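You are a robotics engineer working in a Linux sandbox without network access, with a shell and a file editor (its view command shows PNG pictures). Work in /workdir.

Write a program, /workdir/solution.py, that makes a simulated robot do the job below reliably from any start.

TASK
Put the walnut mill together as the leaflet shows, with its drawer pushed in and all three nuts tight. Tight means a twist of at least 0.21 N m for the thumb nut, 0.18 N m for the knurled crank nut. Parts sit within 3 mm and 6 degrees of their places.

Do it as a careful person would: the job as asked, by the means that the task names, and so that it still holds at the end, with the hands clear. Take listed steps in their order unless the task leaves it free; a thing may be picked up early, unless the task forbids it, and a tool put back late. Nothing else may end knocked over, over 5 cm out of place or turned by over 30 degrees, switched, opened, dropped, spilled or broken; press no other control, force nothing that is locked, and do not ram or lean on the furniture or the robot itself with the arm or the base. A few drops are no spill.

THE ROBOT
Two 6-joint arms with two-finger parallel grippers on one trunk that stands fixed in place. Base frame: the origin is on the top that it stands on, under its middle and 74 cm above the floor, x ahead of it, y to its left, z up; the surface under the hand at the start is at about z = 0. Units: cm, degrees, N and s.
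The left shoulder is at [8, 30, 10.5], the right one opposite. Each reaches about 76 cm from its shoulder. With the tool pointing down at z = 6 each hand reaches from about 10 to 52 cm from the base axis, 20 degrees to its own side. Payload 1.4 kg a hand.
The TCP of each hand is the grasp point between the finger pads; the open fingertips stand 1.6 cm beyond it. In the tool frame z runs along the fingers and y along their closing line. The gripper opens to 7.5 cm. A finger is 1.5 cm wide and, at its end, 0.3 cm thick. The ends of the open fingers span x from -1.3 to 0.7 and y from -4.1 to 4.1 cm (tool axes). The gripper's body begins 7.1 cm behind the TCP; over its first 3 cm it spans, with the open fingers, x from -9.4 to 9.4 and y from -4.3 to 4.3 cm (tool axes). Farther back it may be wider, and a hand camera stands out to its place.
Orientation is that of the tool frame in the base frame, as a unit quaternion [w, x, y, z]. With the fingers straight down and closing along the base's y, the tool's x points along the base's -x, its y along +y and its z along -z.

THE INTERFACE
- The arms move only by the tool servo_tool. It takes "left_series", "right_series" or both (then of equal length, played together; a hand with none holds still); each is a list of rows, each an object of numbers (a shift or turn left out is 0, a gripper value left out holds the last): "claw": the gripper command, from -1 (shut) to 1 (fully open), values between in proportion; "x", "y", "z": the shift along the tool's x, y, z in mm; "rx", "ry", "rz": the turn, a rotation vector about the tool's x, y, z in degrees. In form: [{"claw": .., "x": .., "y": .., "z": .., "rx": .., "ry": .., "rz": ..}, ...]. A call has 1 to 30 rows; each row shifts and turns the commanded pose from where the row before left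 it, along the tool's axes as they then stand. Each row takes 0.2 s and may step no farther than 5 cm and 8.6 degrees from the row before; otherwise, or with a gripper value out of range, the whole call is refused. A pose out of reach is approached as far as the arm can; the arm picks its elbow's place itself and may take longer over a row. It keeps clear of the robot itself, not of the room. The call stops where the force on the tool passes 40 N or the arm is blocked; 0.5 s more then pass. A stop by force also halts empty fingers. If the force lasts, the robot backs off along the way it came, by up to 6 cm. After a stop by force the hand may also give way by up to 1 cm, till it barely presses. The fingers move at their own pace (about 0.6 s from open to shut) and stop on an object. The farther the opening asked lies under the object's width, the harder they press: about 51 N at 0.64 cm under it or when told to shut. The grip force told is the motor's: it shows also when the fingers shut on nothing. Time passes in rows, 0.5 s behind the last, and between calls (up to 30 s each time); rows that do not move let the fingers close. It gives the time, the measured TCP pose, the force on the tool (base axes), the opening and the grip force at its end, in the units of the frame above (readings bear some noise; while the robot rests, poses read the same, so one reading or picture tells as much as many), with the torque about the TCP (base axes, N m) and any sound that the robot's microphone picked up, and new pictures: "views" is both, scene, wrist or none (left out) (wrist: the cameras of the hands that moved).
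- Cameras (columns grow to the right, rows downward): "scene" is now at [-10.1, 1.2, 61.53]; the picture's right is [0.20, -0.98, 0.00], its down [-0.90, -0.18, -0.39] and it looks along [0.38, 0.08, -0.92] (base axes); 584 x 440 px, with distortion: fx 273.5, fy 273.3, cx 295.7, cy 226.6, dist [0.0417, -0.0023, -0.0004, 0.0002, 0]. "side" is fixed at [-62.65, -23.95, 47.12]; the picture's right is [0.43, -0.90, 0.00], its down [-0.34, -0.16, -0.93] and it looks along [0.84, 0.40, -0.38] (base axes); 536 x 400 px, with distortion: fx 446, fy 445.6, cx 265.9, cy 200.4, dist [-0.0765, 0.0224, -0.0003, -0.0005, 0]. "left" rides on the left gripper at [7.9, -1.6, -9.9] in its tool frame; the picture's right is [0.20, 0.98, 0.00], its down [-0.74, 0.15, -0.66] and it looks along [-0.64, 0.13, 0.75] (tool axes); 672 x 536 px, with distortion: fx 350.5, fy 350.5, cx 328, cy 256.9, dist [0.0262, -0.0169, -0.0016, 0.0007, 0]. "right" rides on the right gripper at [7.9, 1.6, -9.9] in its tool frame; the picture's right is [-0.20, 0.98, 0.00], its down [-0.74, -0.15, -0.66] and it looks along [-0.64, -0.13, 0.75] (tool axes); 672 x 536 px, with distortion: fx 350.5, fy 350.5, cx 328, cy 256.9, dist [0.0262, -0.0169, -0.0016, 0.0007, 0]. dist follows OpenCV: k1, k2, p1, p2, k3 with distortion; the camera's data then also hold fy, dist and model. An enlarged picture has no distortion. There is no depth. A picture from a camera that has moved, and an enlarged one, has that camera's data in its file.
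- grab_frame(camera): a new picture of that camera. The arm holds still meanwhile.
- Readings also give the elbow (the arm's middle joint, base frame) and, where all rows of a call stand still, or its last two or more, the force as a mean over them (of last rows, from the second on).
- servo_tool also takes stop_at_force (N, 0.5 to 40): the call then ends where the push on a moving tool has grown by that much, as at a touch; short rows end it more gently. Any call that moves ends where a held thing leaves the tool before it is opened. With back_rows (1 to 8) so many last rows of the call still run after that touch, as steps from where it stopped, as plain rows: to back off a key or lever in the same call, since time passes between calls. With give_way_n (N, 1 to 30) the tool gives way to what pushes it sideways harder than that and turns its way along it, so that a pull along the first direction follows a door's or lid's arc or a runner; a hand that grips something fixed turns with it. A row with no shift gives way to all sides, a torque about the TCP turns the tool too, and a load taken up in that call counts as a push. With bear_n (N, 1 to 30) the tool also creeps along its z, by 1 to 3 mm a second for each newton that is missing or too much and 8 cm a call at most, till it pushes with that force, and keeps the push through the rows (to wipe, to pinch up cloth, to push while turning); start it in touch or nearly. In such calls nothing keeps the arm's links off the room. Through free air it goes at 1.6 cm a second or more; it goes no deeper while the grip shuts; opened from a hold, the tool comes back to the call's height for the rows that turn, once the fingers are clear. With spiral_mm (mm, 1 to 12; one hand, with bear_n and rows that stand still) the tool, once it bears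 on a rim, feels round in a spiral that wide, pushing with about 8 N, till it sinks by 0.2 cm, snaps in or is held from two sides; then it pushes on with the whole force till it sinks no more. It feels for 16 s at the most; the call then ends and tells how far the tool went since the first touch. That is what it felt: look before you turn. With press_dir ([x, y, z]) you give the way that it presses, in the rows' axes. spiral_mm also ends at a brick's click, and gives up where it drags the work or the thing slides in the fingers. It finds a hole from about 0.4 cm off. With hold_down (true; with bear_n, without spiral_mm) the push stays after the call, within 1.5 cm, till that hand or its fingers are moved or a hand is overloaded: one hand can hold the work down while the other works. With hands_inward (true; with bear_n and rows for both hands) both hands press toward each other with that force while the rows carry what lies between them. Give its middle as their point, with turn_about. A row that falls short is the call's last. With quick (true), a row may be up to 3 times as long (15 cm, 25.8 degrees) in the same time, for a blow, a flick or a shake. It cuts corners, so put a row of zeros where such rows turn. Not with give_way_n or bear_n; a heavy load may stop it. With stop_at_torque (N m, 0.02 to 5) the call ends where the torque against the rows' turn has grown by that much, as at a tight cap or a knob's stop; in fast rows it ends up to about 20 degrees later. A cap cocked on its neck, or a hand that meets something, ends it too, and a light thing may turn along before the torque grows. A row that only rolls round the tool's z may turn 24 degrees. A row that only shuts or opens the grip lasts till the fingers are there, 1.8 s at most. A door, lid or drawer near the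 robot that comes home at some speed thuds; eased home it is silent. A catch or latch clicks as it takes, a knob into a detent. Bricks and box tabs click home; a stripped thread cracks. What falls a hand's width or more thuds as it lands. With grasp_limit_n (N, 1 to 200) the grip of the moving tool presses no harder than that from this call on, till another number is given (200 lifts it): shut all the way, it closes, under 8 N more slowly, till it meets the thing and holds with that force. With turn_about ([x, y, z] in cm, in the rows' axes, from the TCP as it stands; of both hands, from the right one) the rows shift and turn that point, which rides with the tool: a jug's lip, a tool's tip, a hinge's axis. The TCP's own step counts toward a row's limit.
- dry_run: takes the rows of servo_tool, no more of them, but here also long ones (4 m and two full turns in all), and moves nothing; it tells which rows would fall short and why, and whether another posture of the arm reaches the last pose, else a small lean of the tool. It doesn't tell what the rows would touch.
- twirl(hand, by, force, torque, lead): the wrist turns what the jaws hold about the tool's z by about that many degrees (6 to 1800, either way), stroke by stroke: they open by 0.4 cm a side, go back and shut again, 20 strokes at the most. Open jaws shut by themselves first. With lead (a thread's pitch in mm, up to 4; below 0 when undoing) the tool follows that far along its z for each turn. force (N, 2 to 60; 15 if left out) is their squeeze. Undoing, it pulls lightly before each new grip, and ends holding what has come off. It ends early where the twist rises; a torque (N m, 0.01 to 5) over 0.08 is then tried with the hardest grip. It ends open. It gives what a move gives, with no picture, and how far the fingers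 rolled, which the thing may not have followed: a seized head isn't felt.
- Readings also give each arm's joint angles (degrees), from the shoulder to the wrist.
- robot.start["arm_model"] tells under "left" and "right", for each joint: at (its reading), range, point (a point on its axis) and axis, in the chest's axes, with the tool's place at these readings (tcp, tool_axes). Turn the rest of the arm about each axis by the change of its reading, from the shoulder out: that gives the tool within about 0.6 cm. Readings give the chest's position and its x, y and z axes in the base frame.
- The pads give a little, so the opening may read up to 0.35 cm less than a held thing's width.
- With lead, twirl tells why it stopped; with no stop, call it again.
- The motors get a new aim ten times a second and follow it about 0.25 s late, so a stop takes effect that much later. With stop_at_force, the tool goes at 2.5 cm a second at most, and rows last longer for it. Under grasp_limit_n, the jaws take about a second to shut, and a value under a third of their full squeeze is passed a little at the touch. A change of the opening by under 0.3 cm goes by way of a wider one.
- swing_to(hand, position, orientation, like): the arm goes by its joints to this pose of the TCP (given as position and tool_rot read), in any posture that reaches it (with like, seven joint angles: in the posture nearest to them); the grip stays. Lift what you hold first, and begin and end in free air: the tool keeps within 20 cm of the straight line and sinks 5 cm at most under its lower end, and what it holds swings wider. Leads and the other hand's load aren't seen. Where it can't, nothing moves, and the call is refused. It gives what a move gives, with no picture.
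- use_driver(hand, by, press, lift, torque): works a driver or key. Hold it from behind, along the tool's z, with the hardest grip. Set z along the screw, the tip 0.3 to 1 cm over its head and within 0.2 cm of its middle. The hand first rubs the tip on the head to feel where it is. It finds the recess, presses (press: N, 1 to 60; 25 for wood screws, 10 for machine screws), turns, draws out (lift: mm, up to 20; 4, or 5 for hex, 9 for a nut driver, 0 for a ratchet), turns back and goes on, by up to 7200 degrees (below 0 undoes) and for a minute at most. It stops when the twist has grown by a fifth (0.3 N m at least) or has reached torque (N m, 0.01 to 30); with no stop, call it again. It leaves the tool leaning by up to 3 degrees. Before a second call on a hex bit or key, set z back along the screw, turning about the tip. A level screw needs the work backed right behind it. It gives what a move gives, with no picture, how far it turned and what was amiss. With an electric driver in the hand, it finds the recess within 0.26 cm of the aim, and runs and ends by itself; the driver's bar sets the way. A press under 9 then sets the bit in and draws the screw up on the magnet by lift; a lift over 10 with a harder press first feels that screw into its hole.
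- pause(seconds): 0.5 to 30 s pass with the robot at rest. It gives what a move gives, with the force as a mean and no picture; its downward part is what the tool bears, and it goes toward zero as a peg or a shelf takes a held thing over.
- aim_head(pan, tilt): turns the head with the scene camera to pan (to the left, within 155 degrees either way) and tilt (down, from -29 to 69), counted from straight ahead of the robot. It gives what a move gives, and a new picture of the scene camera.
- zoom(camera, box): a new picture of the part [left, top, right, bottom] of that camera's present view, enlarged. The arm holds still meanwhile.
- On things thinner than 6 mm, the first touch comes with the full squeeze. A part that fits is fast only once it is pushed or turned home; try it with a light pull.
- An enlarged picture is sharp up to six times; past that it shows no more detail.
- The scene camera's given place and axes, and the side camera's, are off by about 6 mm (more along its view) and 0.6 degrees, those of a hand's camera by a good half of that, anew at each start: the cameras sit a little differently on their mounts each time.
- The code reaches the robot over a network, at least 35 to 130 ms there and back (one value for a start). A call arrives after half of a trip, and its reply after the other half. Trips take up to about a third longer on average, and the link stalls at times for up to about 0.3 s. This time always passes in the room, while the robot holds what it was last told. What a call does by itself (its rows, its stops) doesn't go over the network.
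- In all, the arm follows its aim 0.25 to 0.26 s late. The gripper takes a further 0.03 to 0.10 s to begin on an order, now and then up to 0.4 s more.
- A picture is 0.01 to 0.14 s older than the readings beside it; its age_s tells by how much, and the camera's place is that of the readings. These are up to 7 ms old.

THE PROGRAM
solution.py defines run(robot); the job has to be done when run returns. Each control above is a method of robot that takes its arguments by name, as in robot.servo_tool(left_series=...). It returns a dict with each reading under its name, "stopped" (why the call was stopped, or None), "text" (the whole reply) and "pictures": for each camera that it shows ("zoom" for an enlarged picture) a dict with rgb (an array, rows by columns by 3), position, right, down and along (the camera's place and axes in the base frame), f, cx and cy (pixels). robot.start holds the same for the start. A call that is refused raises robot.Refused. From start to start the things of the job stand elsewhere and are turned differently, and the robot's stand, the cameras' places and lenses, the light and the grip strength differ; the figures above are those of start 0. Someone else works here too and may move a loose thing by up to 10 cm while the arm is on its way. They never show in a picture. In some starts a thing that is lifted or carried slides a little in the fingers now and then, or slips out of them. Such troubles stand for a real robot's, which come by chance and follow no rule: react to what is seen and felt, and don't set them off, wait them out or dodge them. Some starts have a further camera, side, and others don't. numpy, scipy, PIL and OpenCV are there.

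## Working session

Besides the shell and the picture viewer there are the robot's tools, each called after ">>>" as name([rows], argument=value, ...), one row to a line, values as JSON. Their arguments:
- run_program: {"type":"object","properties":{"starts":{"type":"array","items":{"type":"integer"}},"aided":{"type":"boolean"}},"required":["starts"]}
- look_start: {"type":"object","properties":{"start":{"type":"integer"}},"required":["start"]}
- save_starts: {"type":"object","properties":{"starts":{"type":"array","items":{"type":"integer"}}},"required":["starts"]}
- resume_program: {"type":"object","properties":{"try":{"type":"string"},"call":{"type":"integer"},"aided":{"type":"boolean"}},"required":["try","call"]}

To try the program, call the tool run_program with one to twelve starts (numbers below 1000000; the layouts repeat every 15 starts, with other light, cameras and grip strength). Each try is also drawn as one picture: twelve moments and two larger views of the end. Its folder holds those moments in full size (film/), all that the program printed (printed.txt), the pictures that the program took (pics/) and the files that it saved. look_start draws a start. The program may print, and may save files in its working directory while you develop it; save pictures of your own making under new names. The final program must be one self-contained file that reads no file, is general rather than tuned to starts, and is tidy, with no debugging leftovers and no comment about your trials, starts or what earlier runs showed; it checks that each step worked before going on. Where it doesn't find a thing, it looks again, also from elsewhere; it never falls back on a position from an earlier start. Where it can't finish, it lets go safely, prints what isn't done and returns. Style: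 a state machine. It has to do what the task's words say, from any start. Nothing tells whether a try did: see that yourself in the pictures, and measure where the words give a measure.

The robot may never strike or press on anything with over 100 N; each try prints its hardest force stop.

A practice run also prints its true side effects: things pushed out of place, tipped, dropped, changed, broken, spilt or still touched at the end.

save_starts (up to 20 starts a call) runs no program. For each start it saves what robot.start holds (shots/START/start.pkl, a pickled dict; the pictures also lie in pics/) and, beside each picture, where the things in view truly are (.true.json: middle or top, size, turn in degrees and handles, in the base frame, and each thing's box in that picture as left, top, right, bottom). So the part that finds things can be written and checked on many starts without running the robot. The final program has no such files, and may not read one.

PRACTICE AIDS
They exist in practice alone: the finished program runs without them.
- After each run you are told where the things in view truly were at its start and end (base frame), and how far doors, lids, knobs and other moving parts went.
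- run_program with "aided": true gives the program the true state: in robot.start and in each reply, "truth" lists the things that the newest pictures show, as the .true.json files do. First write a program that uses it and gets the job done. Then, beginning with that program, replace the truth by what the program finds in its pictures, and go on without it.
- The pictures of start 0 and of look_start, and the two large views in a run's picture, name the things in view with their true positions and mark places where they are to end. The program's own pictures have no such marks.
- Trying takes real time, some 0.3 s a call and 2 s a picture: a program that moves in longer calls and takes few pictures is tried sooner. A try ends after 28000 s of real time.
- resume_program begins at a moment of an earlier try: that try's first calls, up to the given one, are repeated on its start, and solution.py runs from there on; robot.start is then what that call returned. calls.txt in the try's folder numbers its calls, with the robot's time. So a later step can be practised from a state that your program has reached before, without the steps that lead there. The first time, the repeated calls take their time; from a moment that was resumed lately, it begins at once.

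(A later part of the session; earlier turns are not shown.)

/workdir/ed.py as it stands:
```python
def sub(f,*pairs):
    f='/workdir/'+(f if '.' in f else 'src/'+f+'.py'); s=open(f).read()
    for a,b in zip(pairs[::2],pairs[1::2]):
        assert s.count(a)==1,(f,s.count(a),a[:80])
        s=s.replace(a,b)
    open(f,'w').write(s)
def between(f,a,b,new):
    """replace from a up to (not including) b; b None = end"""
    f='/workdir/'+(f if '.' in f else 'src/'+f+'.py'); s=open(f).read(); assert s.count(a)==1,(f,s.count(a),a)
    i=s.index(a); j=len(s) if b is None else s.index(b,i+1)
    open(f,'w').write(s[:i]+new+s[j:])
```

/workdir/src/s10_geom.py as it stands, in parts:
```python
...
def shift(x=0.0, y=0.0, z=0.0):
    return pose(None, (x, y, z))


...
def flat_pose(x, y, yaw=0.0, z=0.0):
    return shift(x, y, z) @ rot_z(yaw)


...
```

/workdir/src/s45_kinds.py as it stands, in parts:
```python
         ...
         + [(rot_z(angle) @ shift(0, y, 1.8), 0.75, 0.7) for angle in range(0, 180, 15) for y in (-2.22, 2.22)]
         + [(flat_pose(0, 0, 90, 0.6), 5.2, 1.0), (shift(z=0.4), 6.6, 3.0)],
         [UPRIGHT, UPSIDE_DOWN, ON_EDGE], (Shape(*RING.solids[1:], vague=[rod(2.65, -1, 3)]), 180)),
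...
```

```bash
cd /workdir && cat /tmp/b.py; echo ------; cat keep/flip.py; echo ------; cat keep/feas.py; echo -----; cat src/s25_parts.py; cat build.sh; cat hooks.py
```

```text
exec(open('/workdir/dev.py').read())
s=world_of(6); upto(s,1); p=s.part('burr ring'); K=p.kind; spot=free_spots(s.room,p)[0]; print(spot,len(K.grasps[0]))
C=[]
for rest in K.rests:
    P=moved(K.lying(rest,30),spot*(1,1,0))
    C.append(np.min([Holds(s.room,a,K.grasps,K.alike(P),LIFT[::2],[p]).cost for a in [s.arms['right']]],0))
for a,b in ((1,2),(2,0),(1,0)):
    t=C[a]+C[b]; print(a,b,[(round(t[k],1),K.grasps[1][k],apply(K.grasps[0][k],PAD).round(1),K.grasps[0][k][:3,1].round(1)) for k in np.argsort(t)[:3]])
for a in (1,2):
  for k in np.flatnonzero(np.isfinite(C[a]))[::6][:70]: g=K.grasps[0][k]; print(a,round(C[a][k],1),K.grasps[1][k],apply(g,PAD).round(1)[2],round(bearing(g[:3,1])),round(angle_between(g[:3,2],UP)),end=' | ')
  print()
------
exec(open('/workdir/dev.py').read())
for n in [int(sys.argv[1])]:
  for k,ri in eval(sys.argv[2]):
    if 1:
        s=world_of(n)
        for s.done,step in enumerate(STEPS[:k]):
            if s.done!=8: [p for p in s.loose_parts if p.kind.name==step.name][-1].put(s.mill,s.part(step.holder).world@step.seat)
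        s.done=k; p=s.candidates[0]
        for q in s.candidates[1:]: q.found=False
        if ri>=len(p.kind.rests): continue
        spot=free_spots(s.room,p)[0]; L=p.kind.lying(p.kind.rests[ri],30); p.put(s.table,moved(L[RANDOM.integers(len(L))],spot*(1,1,0))); o=''; t0=time.time()
        for it in range(6):
            c=s.room.with_least_slack(s.plan_step)
            if not c: o+=' NONE'; break
            o+=f' {c.arm.side[0]}{c.cost:.0f}(w{c.width} {angle_between(c.tools[0][:3,2],-UP):.0f}>{angle_between(c.tools[1][:3,2],-UP):.0f} T{tilt_of(c.goal):.0f})'
            if c.final: break
            p.put(s.table,c.goal)
        print(n,p.kind.name,ri,o,f'{time.time()-t0:.0f}s',flush=True)
------
exec(open('/workdir/dev.py').read())
def feas(s):
    out=[]; room=s.room
    for s.done,step in enumerate(STEPS):
        s.fitted=None
        if not s.candidates: continue
        p=s.candidates[0]; o=step.name[:7]+':'; seat=None
        for it in range(7):
            c=room.with_least_slack(s.plan_making_room)
            if not s.done and not s.fitted: o+='<%.1f>'%room.distance(s.lane,[s.mill,*s.loose_parts]).min()
            if c:
                pt=apply(c.tools[0],PAD); st=(c.tools[1]-c.tools[0])[:3,3]; lv=(pt-s.mill.middle)*(1,1,0); an=math.degrees(np.cross(lv,st)[2]/(81+lv@lv))
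                o+=f'[nudge {c.arm.side} {c.cost:.1f} {pt} {st} {an:.0f} q{solve(c.arm.side,c.tools[0]).round()}]'; s.nudged+=norm(st); s.mill.put(s.table,moved(turned_about(rot_z(an),pt),st)@s.mill.world); continue
            c=room.with_least_slack(lambda: s.plan_step() or s.plan_clearing())
            if c is None: o+='NONE'; break
            if isinstance(c,Carry):
                if c.part.kind is not p.kind: o+='(%s)'%c.part.kind.name[:7]
                tool=c.goal@c.grip; o+=f"{c.arm.side[0].upper()}{c.cost:.0f}"+(f"@{angle_between(tool[:3,2],-UP):.0f}" if c.final else '>')+'~'*bool(c.final and norm(c.sway))
                if c.final:
                    p=c.part; seat=c.goal if step.name=='crank' else s.seat@rot_z(40*(step.name=='spindle'))
                    if not step.short: break
                    s.fitted=p.put(s.mill,moved(seat,s.way*step.short)); seat=None
                else: c.part.put(s.table,c.goal)
            elif isinstance(c,Push):
                o+=f'/{c.arm.side[0]}{c.cost:.0f}'
                break
                o+='[%s %.0fcm %.0f]'%(c.part.kind.name,norm(apply(c.moves[-1],c.part.place)-c.part.place),yaw_of(c.moves[-1])); c.part.put(s.table,c.moves[-1]@c.part.world)
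            else: o+=f'/{c.arm.side[0]}{c.cost:.0f}@{c.lean}x{c.first-c.last:.0f}'; break
        p.put(s.mill,s.seat if seat is None else seat)
        out.append(o)
    return ' '.join(out)
if __name__=='__main__':
  for n in map(int,sys.argv[1:]):
    t0=time.time(); o=feas(world_of(n)); print(n,f'{time.time()-t0:.0f}s',o,flush=True)
-----


# ----------------------------------------------------------------------------
# The mill's parts. Each has its origin on its axis, at its lower end; the front is toward -y.
# ----------------------------------------------------------------------------

POSTS = (5.38, -5.38)


def rod(radius, low, high, **more):
    return Lathe((radius, low), (radius, high), **more)


def nut_shape(radius, bore):
    collar = 0.62 * radius
    return Shape(Lathe((collar, 0), (collar, 0.5), (radius, 0.5), (radius, 1.4), cuts=[rod(bore, 0, 1.4)]))


BASE = Shape(
    box(7.47, (-11.48, 6.36), (0, 1.52)),
    box(6.21, 6.03, (1.52, 9.3), cuts=[box(4.6, (-7, 5), (1.5, 6.0)), rod(2.1, 5, 9.4)]),
    box(6.86, 6.43, (9.3, 9.8), cuts=[rod(2.0, 9.3, 9.8)]),
    rod(3.5, 9.8, 10.6, cuts=[rod(2.69, 9.8, 10.6), box(0.47, 4, (9.8, 10.601))]),
    rod(0.88, 6.2, 7.8, cuts=[rod(0.45, 6.6, 7.8)]),
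    *[Lathe((0.4, 9.8), (0.4, 18.7), (0.3, 18.85), at=shift(x)) for x in POSTS])
DRAWER = Shape(
    box(4.4, (-3.8, 6.65), (0, 3.95), cuts=[box(4.05, (-3.45, 6.3), (0.3, 3.95))]),
    box(5.2, (-4.6, -3.8), (0, 4.5)),
    Lathe((0.9, -6.65), (0.9, -5.75), (0.4, -5.75), (0.4, -4.6), at=shift(z=2.4) @ rot_x(-90)))
RING = Shape(
    rod(2.6, 0, 2, cuts=[rod(1.85, 0, 2)]),
    *[box(0.39, reach, (0, 0.8)) for reach in ((2.5, 3.3), (-3.3, -2.5))])
SPINDLE = Shape(
    Lathe((0.4, 0), (0.4, 3.1), (1.65, 3.1), (0.85, 5.5), (0.6, 5.5), (0.6, 12.6)),
    box(0.4, 0.4, (12.6, 13.3)),
    rod(0.3, 13.3, 14.9))
HOPPER = Shape(Lathe((3.3, 0), (3.3, 1.2), (3.1, 1.2), (4.3, 4.2), (4.3, 5.4),
                     cuts=[Lathe((2.68, 0), (2.68, 1.2), (4.0, 4.2), (4.0, 5.4))]))
BRIDGE = Shape(box(6.8, 1.5, (0, 1), cuts=[rod(0.96, 0, 1), *[rod(0.48, 0, 1, at=shift(x)) for x in POSTS]]))
BUSHING = Shape(Lathe((0.87, 0), (0.87, 1), (1.3, 1), (1.3, 2.1), cuts=[rod(0.65, 0, 2.1)]))
CRANK = Shape(
    rod(1.3, 0, 0.8, cuts=[box(0.48, 0.48, (0, 0.8))]),
    box((0.9, 9.3), 0.82, (0, 0.7)),
    Lathe((0.6, 0.7), (1.26, 2.15), (1.26, 3.75), (0.8, 4.4), at=shift(8.25)))
THUMB_NUT = nut_shape(1.48, 0.48)
CRANK_NUT = nut_shape(1.27, 0.385)
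BLOCK = Shape(box(3.5, 3.5, (0, 3), cuts=[rod(0.48, 0, 3)]))
LEAFLET = Shape(Prism(*[[(x, 0, 0), (x, 15.1, 26.5), (x, 19, 0)] for x in (-21, 21)]), vague=[box(22, (15.3, 20), 27)])
#!/bin/bash
# usage: build.sh "dict(cfg)" [experiment file]   |  build.sh final
cd /workdir
if [ "$1" = final ]; then cat src/s*.py > solution.py; else { cat src/s*.py hooks.py $2; echo "CFG=$1"; } > solution.py; fi
python3 -m py_compile solution.py && wc -l solution.py

# ---- development hooks ----
import pickle,sys,os,traceback,types,re,time,resource,faulthandler
exec(open('/workdir/truth.py').read())
np.set_printoptions(precision=2,suppress=True,linewidth=200)
G=globals()
STATIC={**{n:v for n,v in G.items() if isinstance(v,(Shape,Kind))},**{'K'+n:k for n,k in KINDS.items()},**{'F%d'%n:k for n,k in FINGERS.items()},**{'S%d'%n:k for n,k in enumerate(STEPS)}}
class Pk(pickle.Pickler):
    def persistent_id(s,o):
        if isinstance(o,Log): return ('robot',)
        if isinstance(o,type) and G.get(o.__name__) is o and o.__module__==Log.__module__: return ('class',o.__name__)
        if isinstance(o,(Shape,Kind,Step)):
            for n,v in STATIC.items():
                if v is o: return ('static',n)
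        if isinstance(o,np.ndarray) and o.size>200000: return ('big',)
def dump(o,f):
    with open(f,'wb') as h: Pk(h).dump(o)
def undump(f,robot=None):
    class U(pickle.Unpickler):
        def persistent_load(s,p): return robot if p[0]=='robot' else G[p[1]] if p[0]=='class' else STATIC[p[1]] if p[0]=='static' else None
    r=U(open(f,'rb')).load()
    for p in r[0].parts: p.__dict__.setdefault('missed_at',[]); p.__dict__.setdefault('turned',0.); p.__dict__.setdefault('handled',False); r[0].__dict__.setdefault('nudged',0.); r[0].__dict__.setdefault('table_votes',0)
    return r
def _gs(s):
    d={k:v for k,v in s.__dict__.items() if k in('focal','centre','camera','size')}
    if getattr(s,'keep',0): d['png']=cv2.imencode('.png',np.dstack([s.rgb,s.masked]),[cv2.IMWRITE_PNG_COMPRESSION,1])[1].tobytes()
    return d
def _ss(s,d):
    s.__dict__.update(d)
    if 'png' in d: a=cv2.imdecode(np.frombuffer(d['png'],np.uint8),-1); s.rgb=a[...,:3].copy(); s.masked=a[...,3].copy()
    else: s.masked=np.zeros(s.size[::-1],np.uint8)
Picture.__getstate__=_gs; Picture.__setstate__=_ss
class Log:
    n=0; f=None
    def __init__(s,robot): s.r=robot; s.start=robot.start; s.Refused=robot.Refused; s.truth=robot.start.get('truth'); s.L=[]
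    def __getattr__(s,n):
        f=getattr(s.r,n)
        def g(**k):
            Log.n+=1; faulthandler.dump_traceback_later(240,repeat=True,file=Log.f); r=f(**k)
            if r.get('truth'): s.truth=r['truth']
            s.L.append((Log.n,n,k,{a:b for a,b in r.items() if a!='pictures'}))
            for l in r.get('text','').split('\n'):
                if not l.startswith(('left_','right_','clock','chest','head','left joints','right joints','taken','stops so far')) and 'of its own' not in l: say('  !!',l[:300])
            return r
        return g
def say(*a):
    if Log.f: _print(Log.n,*a,file=Log.f,flush=True)
    else: _print(*a)
def wrapm(cls,name,after):
    f=getattr(cls,name)
    def g(s,*a,**k): r=f(s,*a,**k); after(s,r,*a,**k); return r
    setattr(cls,name,g)
def _sent(s,r,aims,*a,**k):
    who='<'.join(f.name for f in traceback.extract_stack()[::-1] if f.name not in('g','_sent','send'))
    o=''
    if s.held: 
        d=inverse(JOB.goal.world)@s.held.world; o=f'off {s.held.place-JOB.goal.place} rot {JOB.goal.world[:3,:3]@rotvec_of(d)}'
    say(' ','<'.join(who.split('<')[:2]),s.side[0],len(aims),'pad',s.pad,'lag',s.lag,'w',s.width,'F',np.array(s.reply[s.side+'_ft_force']),'Tz',s.reply[s.side+'_torque'][2],o)
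def drawfit(P,sights,w=480):
    k=w/P.size[0]; im=cv2.resize((255*(P.rgb[:,:,::-1]/255)**.7).astype(np.uint8),None,fx=k,fy=k,interpolation=cv2.INTER_AREA)
    for s in sights:
        if s.picture is not P: continue
        px=(P.project(apply(s.body.world,s.points))[0]+.5)*k-.5
        for (u,v),m in zip(np.clip(px,-9,9000),s.matched): cv2.circle(im,(int(u*8),int(v*8)),5,(0,255,0) if m else (0,0,255),-1,cv2.LINE_AA,3)
    return cv2.resize(im,(w,int(w*.78)))
def nameof(b): return b.kind.name if hasattr(b,'kind') else 'f'
def hook_match():
    m=Worker.match; last={}
    wrapm(Fit,'search',lambda s,r,*a: last.update(F=s,n=last.get('n',0)+1)); wrapm(Fit,'accept',lambda s,r,*a: last.update(F=s))
    def g(s,pictures,needed,*a,**k):
        tag=f'{Log.n:04d}'
        if not os.path.exists(f'look/{tag}.pkl'):
            for P in pictures: P.keep=1
            dump((s,pictures,needed,a,k),f'look/{tag}.pkl')
            for P in pictures: P.keep=0
        b=needed[-1] if needed else s.mill; w0=b.world; l0=b.local.copy(); arm=next((x for x in s.arms.values() if x.camera is pictures[-1].camera),s.arms['left']); h0=arm.pad
        last['n']=0; r=m(s,pictures,needed,*a,**k); F=last['F']
        cv2.imwrite(f'look/{tag}.jpg',np.hstack([drawfit(P,F.sights) for P in pictures]))
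        T=[t for t in (s.robot.truth or []) if TN.get(t['name'])==nameof(b)]; o=''
        if T: t=min(T,key=lambda t:norm(t['centre']-b.middle)); o=f"true-est {t['centre']-b.middle} tilt {t['tilt']}/{tilt_of(b.world):.1f}"
        say('  LOOK',r,last['n'],' '.join(f'{nameof(x)[:7]}={F.support(x):.2f}' for x in dict.fromkeys([b]+[q.body for q in F.sights]) if x is b or x is s.mill),'/'.join(f'{F.support(b,P):.1f}' for P in pictures),'dhand',arm.pad-h0,'dlocal',twist_of(inverse(l0)@b.local),o)
        return r
    Worker.match=g
def layout(): return json.load(open('/workdir/keep/truths.json'))[int(os.getcwd().split('start')[-1])%15]
def hook_find():
    R=[]; wrapm(Search,'rate',lambda s,r,g,*m: R.append((r,m)))
    f=Search.find
    def g(s,top):
        R.clear(); r=f(s,top); p=s.part; C=[(x,m) for x,m in R if m]
        e=lambda m:min([norm(t['centre']-m) for t in layout() if TN.get(t['name'],t['name'])==p.kind.name],default=-1)
        B=[max([x for x,m in C if m[0] is P],key=lambda x:x.merit) for P in dict.fromkeys(m[0] for x,m in C)]
        say('  FIND',p.kind.name,r,f'pre {max([x.merit for x,m in R if not m],default=0):.2f}',[f'{x.merit:.2f}/{x.fit.support():.2f} e{e(x.middle):.1f} T{tilt_of(x.pose):.0f}' for x in B],p.middle if r else '')
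        if r: P=C[-1][1][0]; cv2.imwrite(f'look/{Log.n:04d}_f.jpg',drawfit(P,B[-1].fit.sights))
        return r
    Search.find=g; k=Worker.seek
    def seek(s,P):
        tag=f'look/{Log.n:04d}_seek'; P.keep=1; dump((s,P),tag+'.pkl'); P.keep=0; r=k(s,P)
        S=[Sight(P,p,s.occluders) for p in s.parts if p.found]; cv2.imwrite(tag+'.jpg',drawfit(P,S,1000)); return r
    Worker.seek=seek
    def charted(s,r):
        P=s.scene.last; H=s.room.heights; a=cv2.remap(P.rgb[...,::-1],P.project(GROUND)[0].astype(np.float32),None,cv2.INTER_LINEAR); a=np.uint8(255*(a/255)**.6)
        m=(H>0)&s.top; a[H>99]//=3; a[m]=np.c_[0*H[m],255-H[m]*9,255+0*H[m]]; say('  CHART',s.room.rest['left'][[0,3]],s.room.rest['right'][[0,3]])
        cv2.imwrite(f'look/{Log.n:04d}_chart.png',cv2.resize(a[::-1,::-1],None,fx=3,fy=3,interpolation=0))
    wrapm(Camera,'whole',lambda s,r: setattr(s,'last',r)); wrapm(Worker,'chart',charted)
def truth_survey(s):
    T=json.load(open('/workdir/keep/truths.json')); t0=[t for t in s.robot.start['truth'] if 'base' in t['name']][0]
    T=min(T,key=lambda L:sum(norm(np.subtract(t['centre'],t0['centre']))+abs(t['yaw']-t0['yaw']) for t in L if 'base' in t['name']))
    if s.mill.found:
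        for a in s.arms.values(): s.park(a)
        s.scene.whole(); N=[t for t in s.robot.truth if t['name'] in TN and (t['centre'][2]<5 or 'base' in t['name'])]; say('TRUTH',[(t['name'],t['centre'],t['yaw'],t['tilt']) for t in s.robot.truth if t['name'] in TN]); used=[]
        for t in N:
            c=[p for p in s.parts if p.kind.name==TN[t['name']] and p.parent is s.table and p not in used]
            if c: p=min(c,key=lambda p:norm(p.middle-t['centre'])); used.append(p); p.put(s.table,truth_pose(t)).loosen_flat(.15,1); p.found=True
        return s.choose
    for t in T:
        if t['name'] in TN:
            p=next(p for p in s.parts if p.kind.name==TN[t['name']] and not p.found); p.put(s.table,truth_pose(t)).loosen_flat(.15,1); p.found=True
            if p.kind.name=='spindle': p.loosen(.1,1)
    s.room.set_clutter(truth_heights(T)); s.room.rest={'left':vec(20,-35,100,55,0,0),'right':vec(-20,-35,100,55,0,0)}
    for a in s.arms.values(): s.park(a)
    s.match([s.scene.whole(),s.scene.close_up(s.mill.middle,16)],[s.mill])
    return s.choose
import json
_print=print
def print(*a,**k):
    _print(*a,**k)
    if Log.f and not k:
        say('PRINT',*a)
        if sys.exc_info()[0] not in (None,Setback,KeyboardInterrupt): say('CRASH',traceback.format_exc())
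def run(robot):
    global JOB
    R=Log(robot); Log.f=open('trace.txt','w'); os.makedirs('look',exist_ok=True); os.makedirs('ck',exist_ok=True); t0=time.time()
    cv2.setNumThreads(1); CFG.update(CFG.get('by',{}).get(int(os.getcwd().split('start')[-1]),{}))
    wrapm(Arm,'send',_sent); hook_match(); hook_find()
    if CFG.get('truth'): Job.survey=truth_survey; truth_survey.__name__='survey'
    if CFG.get('resume'):
        f=CFG['resume']; JOB,name=undump(f,R); Log.n=int(re.findall(r'ck/(\d+)',f)[0]); JOB.room.set_clutter(JOB.room.heights)
    else: JOB,name=Job(R),'prepare'; JOB.done=CFG.get('first',0)
    def enter(s,state):
        name=state.__name__; dump((s,name),f'ck/{Log.n:04d}_{name}.pkl'); c=s.plan
        say('STATE',name,STEPS[min(s.done,len(STEPS)-1)].name,f't={time.time()-t0:.0f} cpu={time.process_time():.0f} mem={resource.getrusage(0).ru_maxrss>>10}',f'{c.part.kind.name} {c.arm.side} cost {c.cost:.1f} final {c.final} w {c.width} pad {apply(c.grip,PAD)} q {solve(c.arm.side,c.part.world@c.grip).round()} -> {solve(c.arm.side,c.goal@c.grip).round()}' if name=='fetch' else '')
        if name=='choose':
            while s.done in CFG.get('skip',()): s.done+=1
        if CFG.get('until') and eval(CFG['until']): raise KeyboardInterrupt
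    try:
        if CFG.get('exp'): G[CFG['exp']](JOB,R)
        else:
            e=Job.enter; Job.enter=lambda s,state:(enter(s,state),e(s,state))[1]; JOB.work(getattr(JOB,name))
    except KeyboardInterrupt: print('until',JOB.done,round(time.time()-t0))
    except Exception: say(traceback.format_exc()); print(traceback.format_exc()[-400:])
    finally: dump((JOB,'choose'),f'ck/{Log.n:04d}_end.pkl'); pickle.dump(R.L,open('log.pkl','wb'))
```

```bash
cd /workdir && timeout 200 python3 /tmp/b.py | head -4 | cut -c1-900
```

```text
[14.   0.   0.5] 1119
1 2 [(np.float64(inf), np.float64(5.2), array([0. , 0. , 1.8]), array([0., 1., 0.])), (np.float64(inf), np.float64(5.2), array([0. , 0. , 1.8]), array([0., 1., 0.])), (np.float64(inf), np.float64(5.2), array([0. , 0. , 1.8]), array([0., 1., 0.]))]
2 0 [(np.float64(inf), np.float64(5.2), array([0. , 0. , 1.8]), array([0., 1., 0.])), (np.float64(inf), np.float64(5.2), array([0. , 0. , 1.8]), array([0., 1., 0.])), (np.float64(inf), np.float64(5.2), array([0. , 0. , 1.8]), array([0., 1., 0.]))]
1 0 [(np.float64(inf), np.float64(5.2), array([0. , 0. , 1.8]), array([0., 1., 0.])), (np.float64(inf), np.float64(5.2), array([0. , 0. , 1.8]), array([0., 1., 0.])), (np.float64(inf), np.float64(5.2), array([0. , 0. , 1.8]), array([0., 1., 0.]))]
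```

```bash
cd /workdir && cat > /tmp/e.py <<'EOF'
from ed import *
sub('s45_kinds',"[(flat_pose(0, 0, 90, 0.6), 5.2, 1.0), (shift(z=0.4), 6.6, 3.0)]","[(flat_pose(0, 0, 90, 0.6), 5.2, 1.0)]")
EOF
PYTHONPATH=. python3 /tmp/e.py; grep -n "0.6), 5.2" src/s45_kinds.py; rm -rf bak/src_n; cp -r src bak/src_n; timeout 400 python3 keep/feas.py 0; ./build.sh "dict(until='s.setbacks>=7 or time.time()-t0>5400')"; du -sh runs/* | sort -h | tail -3; df -h /workdir | tail -1
```

```text
85:         + [(flat_pose(0, 0, 90, 0.6), 5.2, 1.0)],
0 103s drawer:<3.3>(thumb n)L2><3.3>L4@5/l2 burr ri:L7@40 spindle:R15>L6@85 hopper:L2@50 bridge:R9>R3@35 bushing:R8@35~ thumb n:L1@35/r5@36x105 thumb n:R6@45/l7@24x105 crank:R6@50 crank n:L1@35/l7@36x98
2978 solution.py
588M	runs/036_start69
660M	runs/036_start75
674M	runs/036_start77
/dev/vda        252G  6.1G   76G   8% /
```

>>> run_program(starts=[90,92,94,99,91,93,95,100])

```text
start 90: the program ran to its end; ended at 2183 s after 1367 calls; force stops 0; side effects: none; picture: runs/037_start90/film.png
truly, at the start (base frame, cm): walnut mill base middle [28.7, 10.0, 9.4], turned -131.0 degrees; nut drawer middle [49.1, 19.0, 2.3], turned -114.0 degrees; burr ring middle [41.8, 46.5, 1.0], turned 126.0 degrees; burr spindle middle [-7.0, -9.9, 1.2], turned 51.0 degrees; mill hopper middle [45.5, 36.1, 2.7], turned -45.0 degrees; bridge bar middle [15.1, -19.8, 0.5], turned -7.0 degrees; brass bushing middle [41.6, 0.4, 1.1], turned -69.0 degrees; mill crank middle [5.5, -5.6, 2.2], turned -136.0 degrees; thumb nut middle [16.4, 20.4, 0.7], turned 61.0 degrees; thumb nut middle [33.5, -5.9, 0.7], turned -134.0 degrees; knurled crank nut middle [30.6, 34.2, 0.7], turned 67.0 degrees; bag of walnuts middle [17.0, -42.4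, 9.5], turned -147.0 degrees; spindle block middle [26.5, -9.5, 1.5], turned -135.0 degrees; leaflet middle [59.3, -2.9, 13.3], turned -138.0 degrees; cinnamon tin middle [82.7, 23.3, 6.4], turned -124.0 degrees
truly, at the end (base frame, cm): walnut mill base middle [28.7, 10.0, 9.4], turned -131.0 degrees; nut drawer middle [28.9, 9.9, 3.9], turned -131.0 degrees; burr ring middle [30.6, 8.3, 10.8], turned 50.0 degrees; burr spindle middle [30.7, 8.2, 14.1], turned -121.0 degrees; mill hopper middle [30.6, 8.2, 13.3], turned -126.0 degrees; bridge bar middle [30.6, 8.2, 16.5], turned -131.0 degrees; brass bushing middle [30.7, 8.2, 17.1], turned 64.0 degrees; mill crank middle [34.5, 6.4, 21.3], turned -26.0 degrees; thumb nut middle [27.1, 4.3, 17.7], turned 96.0 degrees; thumb nut middle [34.1, 12.3, 17.7], turned 70.0 degrees; knurled crank nut middle [30.8, 8.2, 20.7], turned -116.0 degrees; bag of walnuts middle [17.0, -42.4, 9.5], turned -147.0 degrees; spindle block middle [26.5, -9.5, 1.5], turned -135.0 degrees
fetch: the drawer is not where it was
set_down: the right arm finds no clear way
choose: the hands find no way to fit the bridge
choose: the hands find no way to fit the bridge
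fetch: the bushing is not in the hand
fetch: the thumb nut is not where it was
fetch: the thumb nut is not where it was
fetch: the thumb nut is not where it was
fetch: the fingers met something beside the crank
The mill is put together.

start 92: the program ran to its end; ended at 1767 s after 1064 calls; force stops 0; side effects: none; picture: runs/037_start92/film.png
truly, at the start (base frame, cm): walnut mill base middle [17.1, -5.4, 9.4], turned -67.0 degrees; nut drawer middle [28.5, 16.9, 2.3], turned -94.0 degrees; burr ring middle [35.1, 37.9, 1.0], turned 146.0 degrees; burr spindle middle [46.2, -25.3, 1.2], turned 160.0 degrees; mill hopper middle [43.3, 4.5, 2.7], turned -32.0 degrees; bridge bar middle [19.7, -37.8, 0.5], turned -90.0 degrees; brass bushing middle [13.8, 13.6, 1.1], turned -138.0 degrees; mill crank middle [47.4, -42.1, 2.2], turned -117.0 degrees; thumb nut middle [32.6, -20.8, 0.7], turned 65.0 degrees; thumb nut middle [20.8, -49.0, 0.7], turned -134.0 degrees; knurled crank nut middle [17.3, 8.2, 0.7], turned 73.0 degrees; spindle block middle [41.1, -22.2, 1.5], turned -92.0 degrees; cinnamon tin middle [57.0, 40.0, 6.4], turned -79.0 degrees; bag of walnuts middle [57.0, -53.0, 9.5], turned -102.0 degrees; leaflet middle [61.7, -5.3, 13.3], turned -90.0 degrees
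truly, at the end (base frame, cm): walnut mill base middle [17.1, -5.4, 9.4], turned -67.0 degrees; nut drawer middle [17.3, -5.3, 3.9], turned -67.0 degrees; burr ring middle [19.4, -4.4, 10.8], turned 113.0 degrees; burr spindle middle [19.4, -4.4, 14.1], turned 108.0 degrees; mill hopper middle [19.4, -4.3, 13.3], turned -66.0 degrees; bridge bar middle [19.4, -4.4, 16.5], turned 113.0 degrees; brass bushing middle [19.4, -4.3, 17.1], turned -52.0 degrees; mill crank middle [23.3, -2.6, 21.3], turned 23.0 degrees; thumb nut middle [21.4, -9.3, 17.7], turned 74.0 degrees; thumb nut middle [17.3, 0.4, 17.7], turned -23.0 degrees; knurled crank nut middle [19.5, -4.2, 20.7], turned 23.0 degrees; cinnamon tin middle [57.0, 40.0, 6.4], turned -79.0 degrees; spindle block middle [41.1, -22.2, 1.5], turned -92.0 degrees; bag of walnuts middle [57.0, -53.0, 9.5], turned -102.0 degrees
insert: the left arm was stopped on its way
The mill is put together.

start 94: the program ran to its end; ended at 1807 s after 1137 calls; force stops 0; side effects: none; picture: runs/037_start94/film.png
truly, at the start (base frame, cm): walnut mill base middle [19.3, 18.8, 9.4], turned -87.0 degrees; nut drawer middle [42.3, 37.9, 2.3], turned 162.0 degrees; burr ring middle [44.7, 7.1, 1.0], turned 77.0 degrees; burr spindle middle [9.9, -13.2, 1.8], turned 126.0 degrees; mill hopper middle [66.1, 33.0, 2.7], turned -13.0 degrees; bridge bar middle [20.0, -25.0, 0.5], turned 63.0 degrees; brass bushing middle [26.8, 2.6, 1.1], turned -60.0 degrees; mill crank middle [32.2, -4.9, 2.2], turned 132.0 degrees; thumb nut middle [33.3, 8.7, 0.7], turned -168.0 degrees; thumb nut middle [37.2, -1.1, 0.7], turned 65.0 degrees; knurled crank nut middle [14.1, -10.7, 0.7], turned -116.0 degrees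; bag of walnuts middle [17.0, -42.4, 9.5], turned -147.0 degrees; spindle block middle [26.5, -9.5, 1.5], turned -135.0 degrees; leaflet middle [55.8, -9.2, 13.3], turned -132.0 degrees; cinnamon tin middle [82.7, 23.3, 6.4], turned -124.0 degrees
truly, at the end (base frame, cm): walnut mill base middle [18.6, 15.8, 9.4], turned -72.0 degrees; nut drawer middle [18.8, 16.0, 3.9], turned -72.0 degrees; burr ring middle [21.0, 16.6, 10.8], turned 108.0 degrees; burr spindle middle [20.9, 16.6, 14.1], turned 100.0 degrees; mill hopper middle [21.1, 16.7, 13.3], turned -3.0 degrees; bridge bar middle [20.9, 16.7, 16.5], turned 107.0 degrees; brass bushing middle [20.9, 16.6, 17.1], turned -27.0 degrees; mill crank middle [16.8, 15.5, 21.4], turned -165.0 degrees; thumb nut middle [19.3, 21.6, 17.7], turned 107.0 degrees; thumb nut middle [22.5, 11.5, 17.7], turned 88.0 degrees; knurled crank nut middle [20.8, 16.6, 20.7], turned -165.0 degrees; bag of walnuts middle [17.0, -42.4, 9.5], turned -147.0 degrees; spindle block middle [26.5, -9.5, 1.5], turned -135.0 degrees
The mill is put together.

start 99: the program ran to its end; ended at 1569 s after 963 calls; force stops 0; side effects: none; picture: runs/037_start99/film.png
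truly, at the start (base frame, cm): walnut mill base middle [30.5, 10.0, 9.4], turned 50.0 degrees; nut drawer middle [51.9, 21.6, 2.3], turned 123.0 degrees; burr ring middle [57.9, 37.0, 1.0], turned 133.0 degrees; burr spindle middle [15.5, 17.6, 1.2], turned 142.0 degrees; mill hopper middle [66.4, 27.6, 2.7], turned -37.0 degrees; bridge bar middle [20.8, -22.4, 0.5], turned -101.0 degrees; brass bushing middle [47.1, 34.8, 1.1], turned -161.0 degrees; mill crank middle [8.5, -7.1, 2.2], turned -81.0 degrees; thumb nut middle [9.4, 2.7, 0.7], turned -143.0 degrees; thumb nut middle [-2.8, -10.4, 0.7], turned 122.0 degrees; knurled crank nut middle [18.8, 2.3, 0.7], turned 33.0 degrees; bag of walnuts middle [17.0, -42.4, 9.5], turned -147.0 degrees; spindle block middle [26.5, -9.5, 1.5], turned -135.0 degrees; leaflet middle [55.3, -7.4, 13.3], turned -128.0 degrees; cinnamon tin middle [82.7, 23.3, 6.4], turned -124.0 degrees
truly, at the end (base frame, cm): walnut mill base middle [30.5, 10.0, 9.4], turned 50.0 degrees; nut drawer middle [30.4, 10.2, 3.9], turned 50.0 degrees; burr ring middle [28.6, 11.6, 10.8], turned 50.0 degrees; burr spindle middle [28.6, 11.6, 14.1], turned 47.0 degrees; mill hopper middle [28.6, 11.5, 13.3], turned -61.0 degrees; bridge bar middle [28.6, 11.6, 16.5], turned -130.0 degrees; brass bushing middle [28.7, 11.6, 17.1], turned 125.0 degrees; mill crank middle [31.9, 9.0, 21.4], turned -39.0 degrees; thumb nut middle [32.0, 15.7, 17.7], turned -111.0 degrees; thumb nut middle [25.2, 7.6, 17.7], turned 85.0 degrees; knurled crank nut middle [28.7, 11.6, 20.7], turned -39.0 degrees; bag of walnuts middle [17.0, -42.4, 9.5], turned -147.0 degrees; spindle block middle [26.5, -9.5, 1.5], turned -135.0 degrees
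The mill is put together.

start 91: the program ran to its end; ended at 2229 s after 1371 calls; force stops 0; side effects: none; picture: runs/037_start91/film.png
truly, at the start (base frame, cm): walnut mill base middle [29.1, 14.8, 9.4], turned 85.0 degrees; nut drawer middle [42.3, 29.3, 2.3], turned -131.0 degrees; burr ring middle [56.0, 33.6, 1.0], turned -82.0 degrees; burr spindle middle [9.9, 5.6, 1.2], turned 49.0 degrees; mill hopper middle [61.3, 22.2, 2.7], turned -38.0 degrees; bridge bar middle [17.7, -20.9, 0.5], turned -132.0 degrees; brass bushing middle [39.2, -0.8, 1.1], turned -131.0 degrees; mill crank middle [4.1, -17.8, 2.2], turned 43.0 degrees; thumb nut middle [20.3, 2.7, 0.7], turned -137.0 degrees; thumb nut middle [23.0, -3.5, 0.7], turned -144.0 degrees; knurled crank nut middle [43.7, 4.8, 0.7], turned 14.0 degrees; bag of walnuts middle [17.0, -42.4, 9.5], turned -147.0 degrees; spindle block middle [26.5, -9.5, 1.5], turned -135.0 degrees; leaflet middle [48.9, -12.3, 13.3], turned -141.0 degrees; cinnamon tin middle [82.7, 23.3, 6.4], turned -124.0 degrees
truly, at the end (base frame, cm): walnut mill base middle [29.1, 14.8, 9.4], turned 85.0 degrees; nut drawer middle [28.9, 14.7, 3.9], turned 85.0 degrees; burr ring middle [26.7, 15.0, 10.8], turned -95.0 degrees; burr spindle middle [26.7, 15.1, 14.1], turned 90.0 degrees; mill hopper middle [26.8, 15.0, 13.3], turned -81.0 degrees; bridge bar middle [26.6, 15.0, 16.5], turned 86.0 degrees; brass bushing middle [26.7, 15.1, 17.1], turned -109.0 degrees; mill crank middle [30.9, 15.5, 21.3], turned 5.0 degrees; thumb nut middle [26.2, 9.7, 17.7], turned 167.0 degrees; thumb nut middle [27.1, 20.3, 17.7], turned -158.0 degrees; knurled crank nut middle [26.8, 15.2, 20.7],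 turned 5.0 degrees; bag of walnuts middle [17.0, -42.4, 9.5], turned -147.0 degrees; leaflet middle [48.9, -12.3, 13.3], turned -141.0 degrees; spindle block middle [26.5, -9.5, 1.5], turned -135.0 degrees
fetch: the burr ring is not where it was
fetch: the crank nut is not in the hand
check: the drawer does not sit right
choose: the hands find no way to fit the drawer
choose: the hands find no way to fit the drawer
choose: no drawer is to be seen
choose: the hands find no way to fit the drawer
fetch: the drawer is not where it was
choose: no drawer is to be seen
until 11 3390

start 93: the program ran to its end; ended at 735 s after 473 calls; force stops 0; side effects: none; picture: runs/037_start93/film.png
truly, at the start (base frame, cm): walnut mill base middle [34.8, 4.0, 9.4], turned 128.0 degrees; nut drawer middle [52.6, 46.2, 2.3], turned -70.0 degrees; burr ring middle [44.8, 30.8, 1.0], turned 67.0 degrees; burr spindle middle [22.1, 20.7, 1.2], turned 120.0 degrees; mill hopper middle [66.4, 17.9, 2.7], turned -32.0 degrees; bridge bar middle [12.7, -13.4, 0.5], turned -14.0 degrees; brass bushing middle [65.0, 40.0, 1.1], turned 149.0 degrees; mill crank middle [-6.1, -9.6, 2.2], turned -27.0 degrees; thumb nut middle [28.9, -25.7, 0.7], turned -150.0 degrees; thumb nut middle [13.9, 9.9, 0.7], turned 34.0 degrees; knurled crank nut middle [44.4, 17.9, 0.7], turned -1.0 degrees; spindle block middle [26.5, -9.5, 1.5], turned -135.0 degrees; bag of walnuts middle [17.0, -42.4, 9.5], turned -147.0 degrees; leaflet middle [53.8, -10.3, 13.3], turned -131.0 degrees; cinnamon tin middle [82.7, 23.3, 6.4], turned -124.0 degrees
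truly, at the end (base frame, cm): walnut mill base middle [34.8, 4.0, 9.4], turned 128.0 degrees; nut drawer middle [34.6, 3.8, 3.9], turned 128.0 degrees; burr ring middle [44.8, 30.8, 1.0], turned 67.0 degrees; burr spindle middle [22.1, 20.7, 1.2], turned 120.0 degrees; mill hopper middle [66.4, 17.9, 2.7], turned -32.0 degrees; bridge bar middle [12.7, -13.4, 0.5], turned -14.0 degrees; brass bushing middle [65.0, 40.0, 1.1], turned 149.0 degrees; mill crank middle [-6.1, -9.6, 2.2], turned -27.0 degrees; thumb nut middle [28.9, -25.7, 0.7], turned -150.0 degrees; thumb nut middle [13.9, 9.9, 0.7], turned 34.0 degrees; knurled crank nut middle [17.5, -6.6, 0.7], turned 26.0 degrees; bag of walnuts middle [17.0, -42.4, 9.5], turned -147.0 degrees
fetch: the crank nut is not where it was
check: the drawer does not sit right
fetch: the drawer is not where it was
choose: the hands find no way to fit the drawer
choose: the hands find no way to fit the drawer
choose: no drawer is to be seen
choose: the hands find no way to fit the drawer
until 0 1055

start 95: the program ran to its end; ended at 1937 s after 1232 calls; force stops 0; side effects: none; picture: runs/037_start95/film.png
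truly, at the start (base frame, cm): walnut mill base middle [28.8, 19.3, 9.4], turned 171.0 degrees; nut drawer middle [52.6, 27.6, 2.3], turned -141.0 degrees; burr ring middle [64.4, 22.4, 1.0], turned -54.0 degrees; burr spindle middle [15.7, -4.9, 1.2], turned -156.0 degrees; mill hopper middle [61.3, 40.6, 2.7], turned 67.0 degrees; bridge bar middle [9.1, -18.1, 0.5], turned -71.0 degrees; brass bushing middle [30.1, 41.4, 1.1], turned -103.0 degrees; mill crank middle [44.6, 2.7, 2.2], turned 13.0 degrees; thumb nut middle [25.5, -16.9, 0.7], turned -95.0 degrees; thumb nut middle [34.2, 0.0, 0.7], turned -52.0 degrees; knurled crank nut middle [49.9, 17.5, 0.7], turned 127.0 degrees; bag of walnuts middle [20.5, -38.9, 9.5], turned -147.0 degrees; spindle block middle [30.1, -6.0, 1.5], turned -135.0 degrees; leaflet middle [56.8, -9.3, 13.3], turned -132.0 degrees; tea tin middle [2.5, -59.8, 5.8], turned -124.0 degrees
truly, at the end (base frame, cm): walnut mill base middle [28.8, 19.3, 9.4], turned 171.0 degrees; nut drawer middle [28.8, 19.1, 3.9], turned 171.0 degrees; burr ring middle [28.3, 16.9, 10.8], turned -9.0 degrees; burr spindle middle [28.3, 16.8, 14.1], turned 101.0 degrees; mill hopper middle [28.4, 16.8, 13.3], turned 3.0 degrees; bridge bar middle [28.4, 16.8, 16.5], turned 171.0 degrees; brass bushing middle [28.3, 16.8, 17.1], turned -156.0 degrees; mill crank middle [24.3, 15.6, 21.3], turned -164.0 degrees; thumb nut middle [23.1, 17.6, 17.7], turned -128.0 degrees; thumb nut middle [33.6, 16.0, 17.7], turned 177.0 degrees; knurled crank nut middle [28.2, 16.8, 20.7], turned 16.0 degrees; bag of walnuts middle [20.5, -38.9, 9.5], turned -147.0 degrees; leaflet middle [56.8, -9.3, 13.3], turned -132.0 degrees; spindle block middle [30.1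, -6.0, 1.5], turned -135.0 degrees
choose: the hands find no way to fit the bridge
choose: the hands find no way to fit the bridge
insert: the bridge does not go on
fetch: the bridge is not where it was
The mill is put together.

start 100: the program ran to its end; ended at 1753 s after 1104 calls; force stops 0; side effects: none; picture: runs/037_start100/film.png
truly, at the start (base frame, cm): walnut mill base middle [34.4, 25.3, 9.4], turned 61.0 degrees; nut drawer middle [57.4, 43.8, 2.3], turned -177.0 degrees; burr ring middle [40.2, 41.9, 1.0], turned 55.0 degrees; burr spindle middle [35.5, 3.5, 1.2], turned -121.0 degrees; mill hopper middle [48.7, 11.9, 2.7], turned 115.0 degrees; bridge bar middle [4.4, -14.1, 0.5], turned 37.0 degrees; brass bushing middle [49.8, 29.9, 1.1], turned -111.0 degrees; mill crank middle [16.7, -3.4, 2.2], turned 23.0 degrees; thumb nut middle [18.4, -13.6, 0.7], turned 20.0 degrees; thumb nut middle [40.5, 4.2, 0.7], turned -9.0 degrees; knurled crank nut middle [33.4, -22.4, 0.7], turned 52.0 degrees; bag of walnuts middle [20.5, -38.9, 9.5], turned -147.0 degrees; spindle block middle [30.1, -6.0, 1.5], turned -135.0 degrees; leaflet middle [59.9, -5.3, 13.3], turned -132.0 degrees; tea tin middle [2.5, -59.8, 5.8], turned -124.0 degrees
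truly, at the end (base frame, cm): walnut mill base middle [34.4, 25.3, 9.4], turned 61.0 degrees; nut drawer middle [34.2, 25.4, 3.9], turned 61.0 degrees; burr ring middle [32.2, 26.6, 10.8], turned 61.0 degrees; burr spindle middle [32.2, 26.5, 14.1], turned 55.0 degrees; mill hopper middle [32.1, 26.7, 13.3], turned 151.0 degrees; bridge bar middle [32.2, 26.5, 16.5], turned 61.0 degrees; brass bushing middle [32.3, 26.5, 17.1], turned 16.0 degrees; mill crank middle [35.9, 24.4, 21.4], turned -30.0 degrees; thumb nut middle [29.6, 21.9, 17.7], turned 41.0 degrees; thumb nut middle [34.8, 31.2, 17.7], turned -61.0 degrees; knurled crank nut middle [32.3, 26.5, 20.7], turned 15.0 degrees; bag of walnuts middle [20.5, -38.9, 9.5], turned -147.0 degrees; spindle block middle [30.1, -6.0, 1.5], turned -135.0 degrees; leaflet middle [59.9, -5.3, 13.3], turned -132.0 degrees
choose: the hands find no way to fit the bridge
choose: the hands find no way to fit the bridge
The mill is put together.
```

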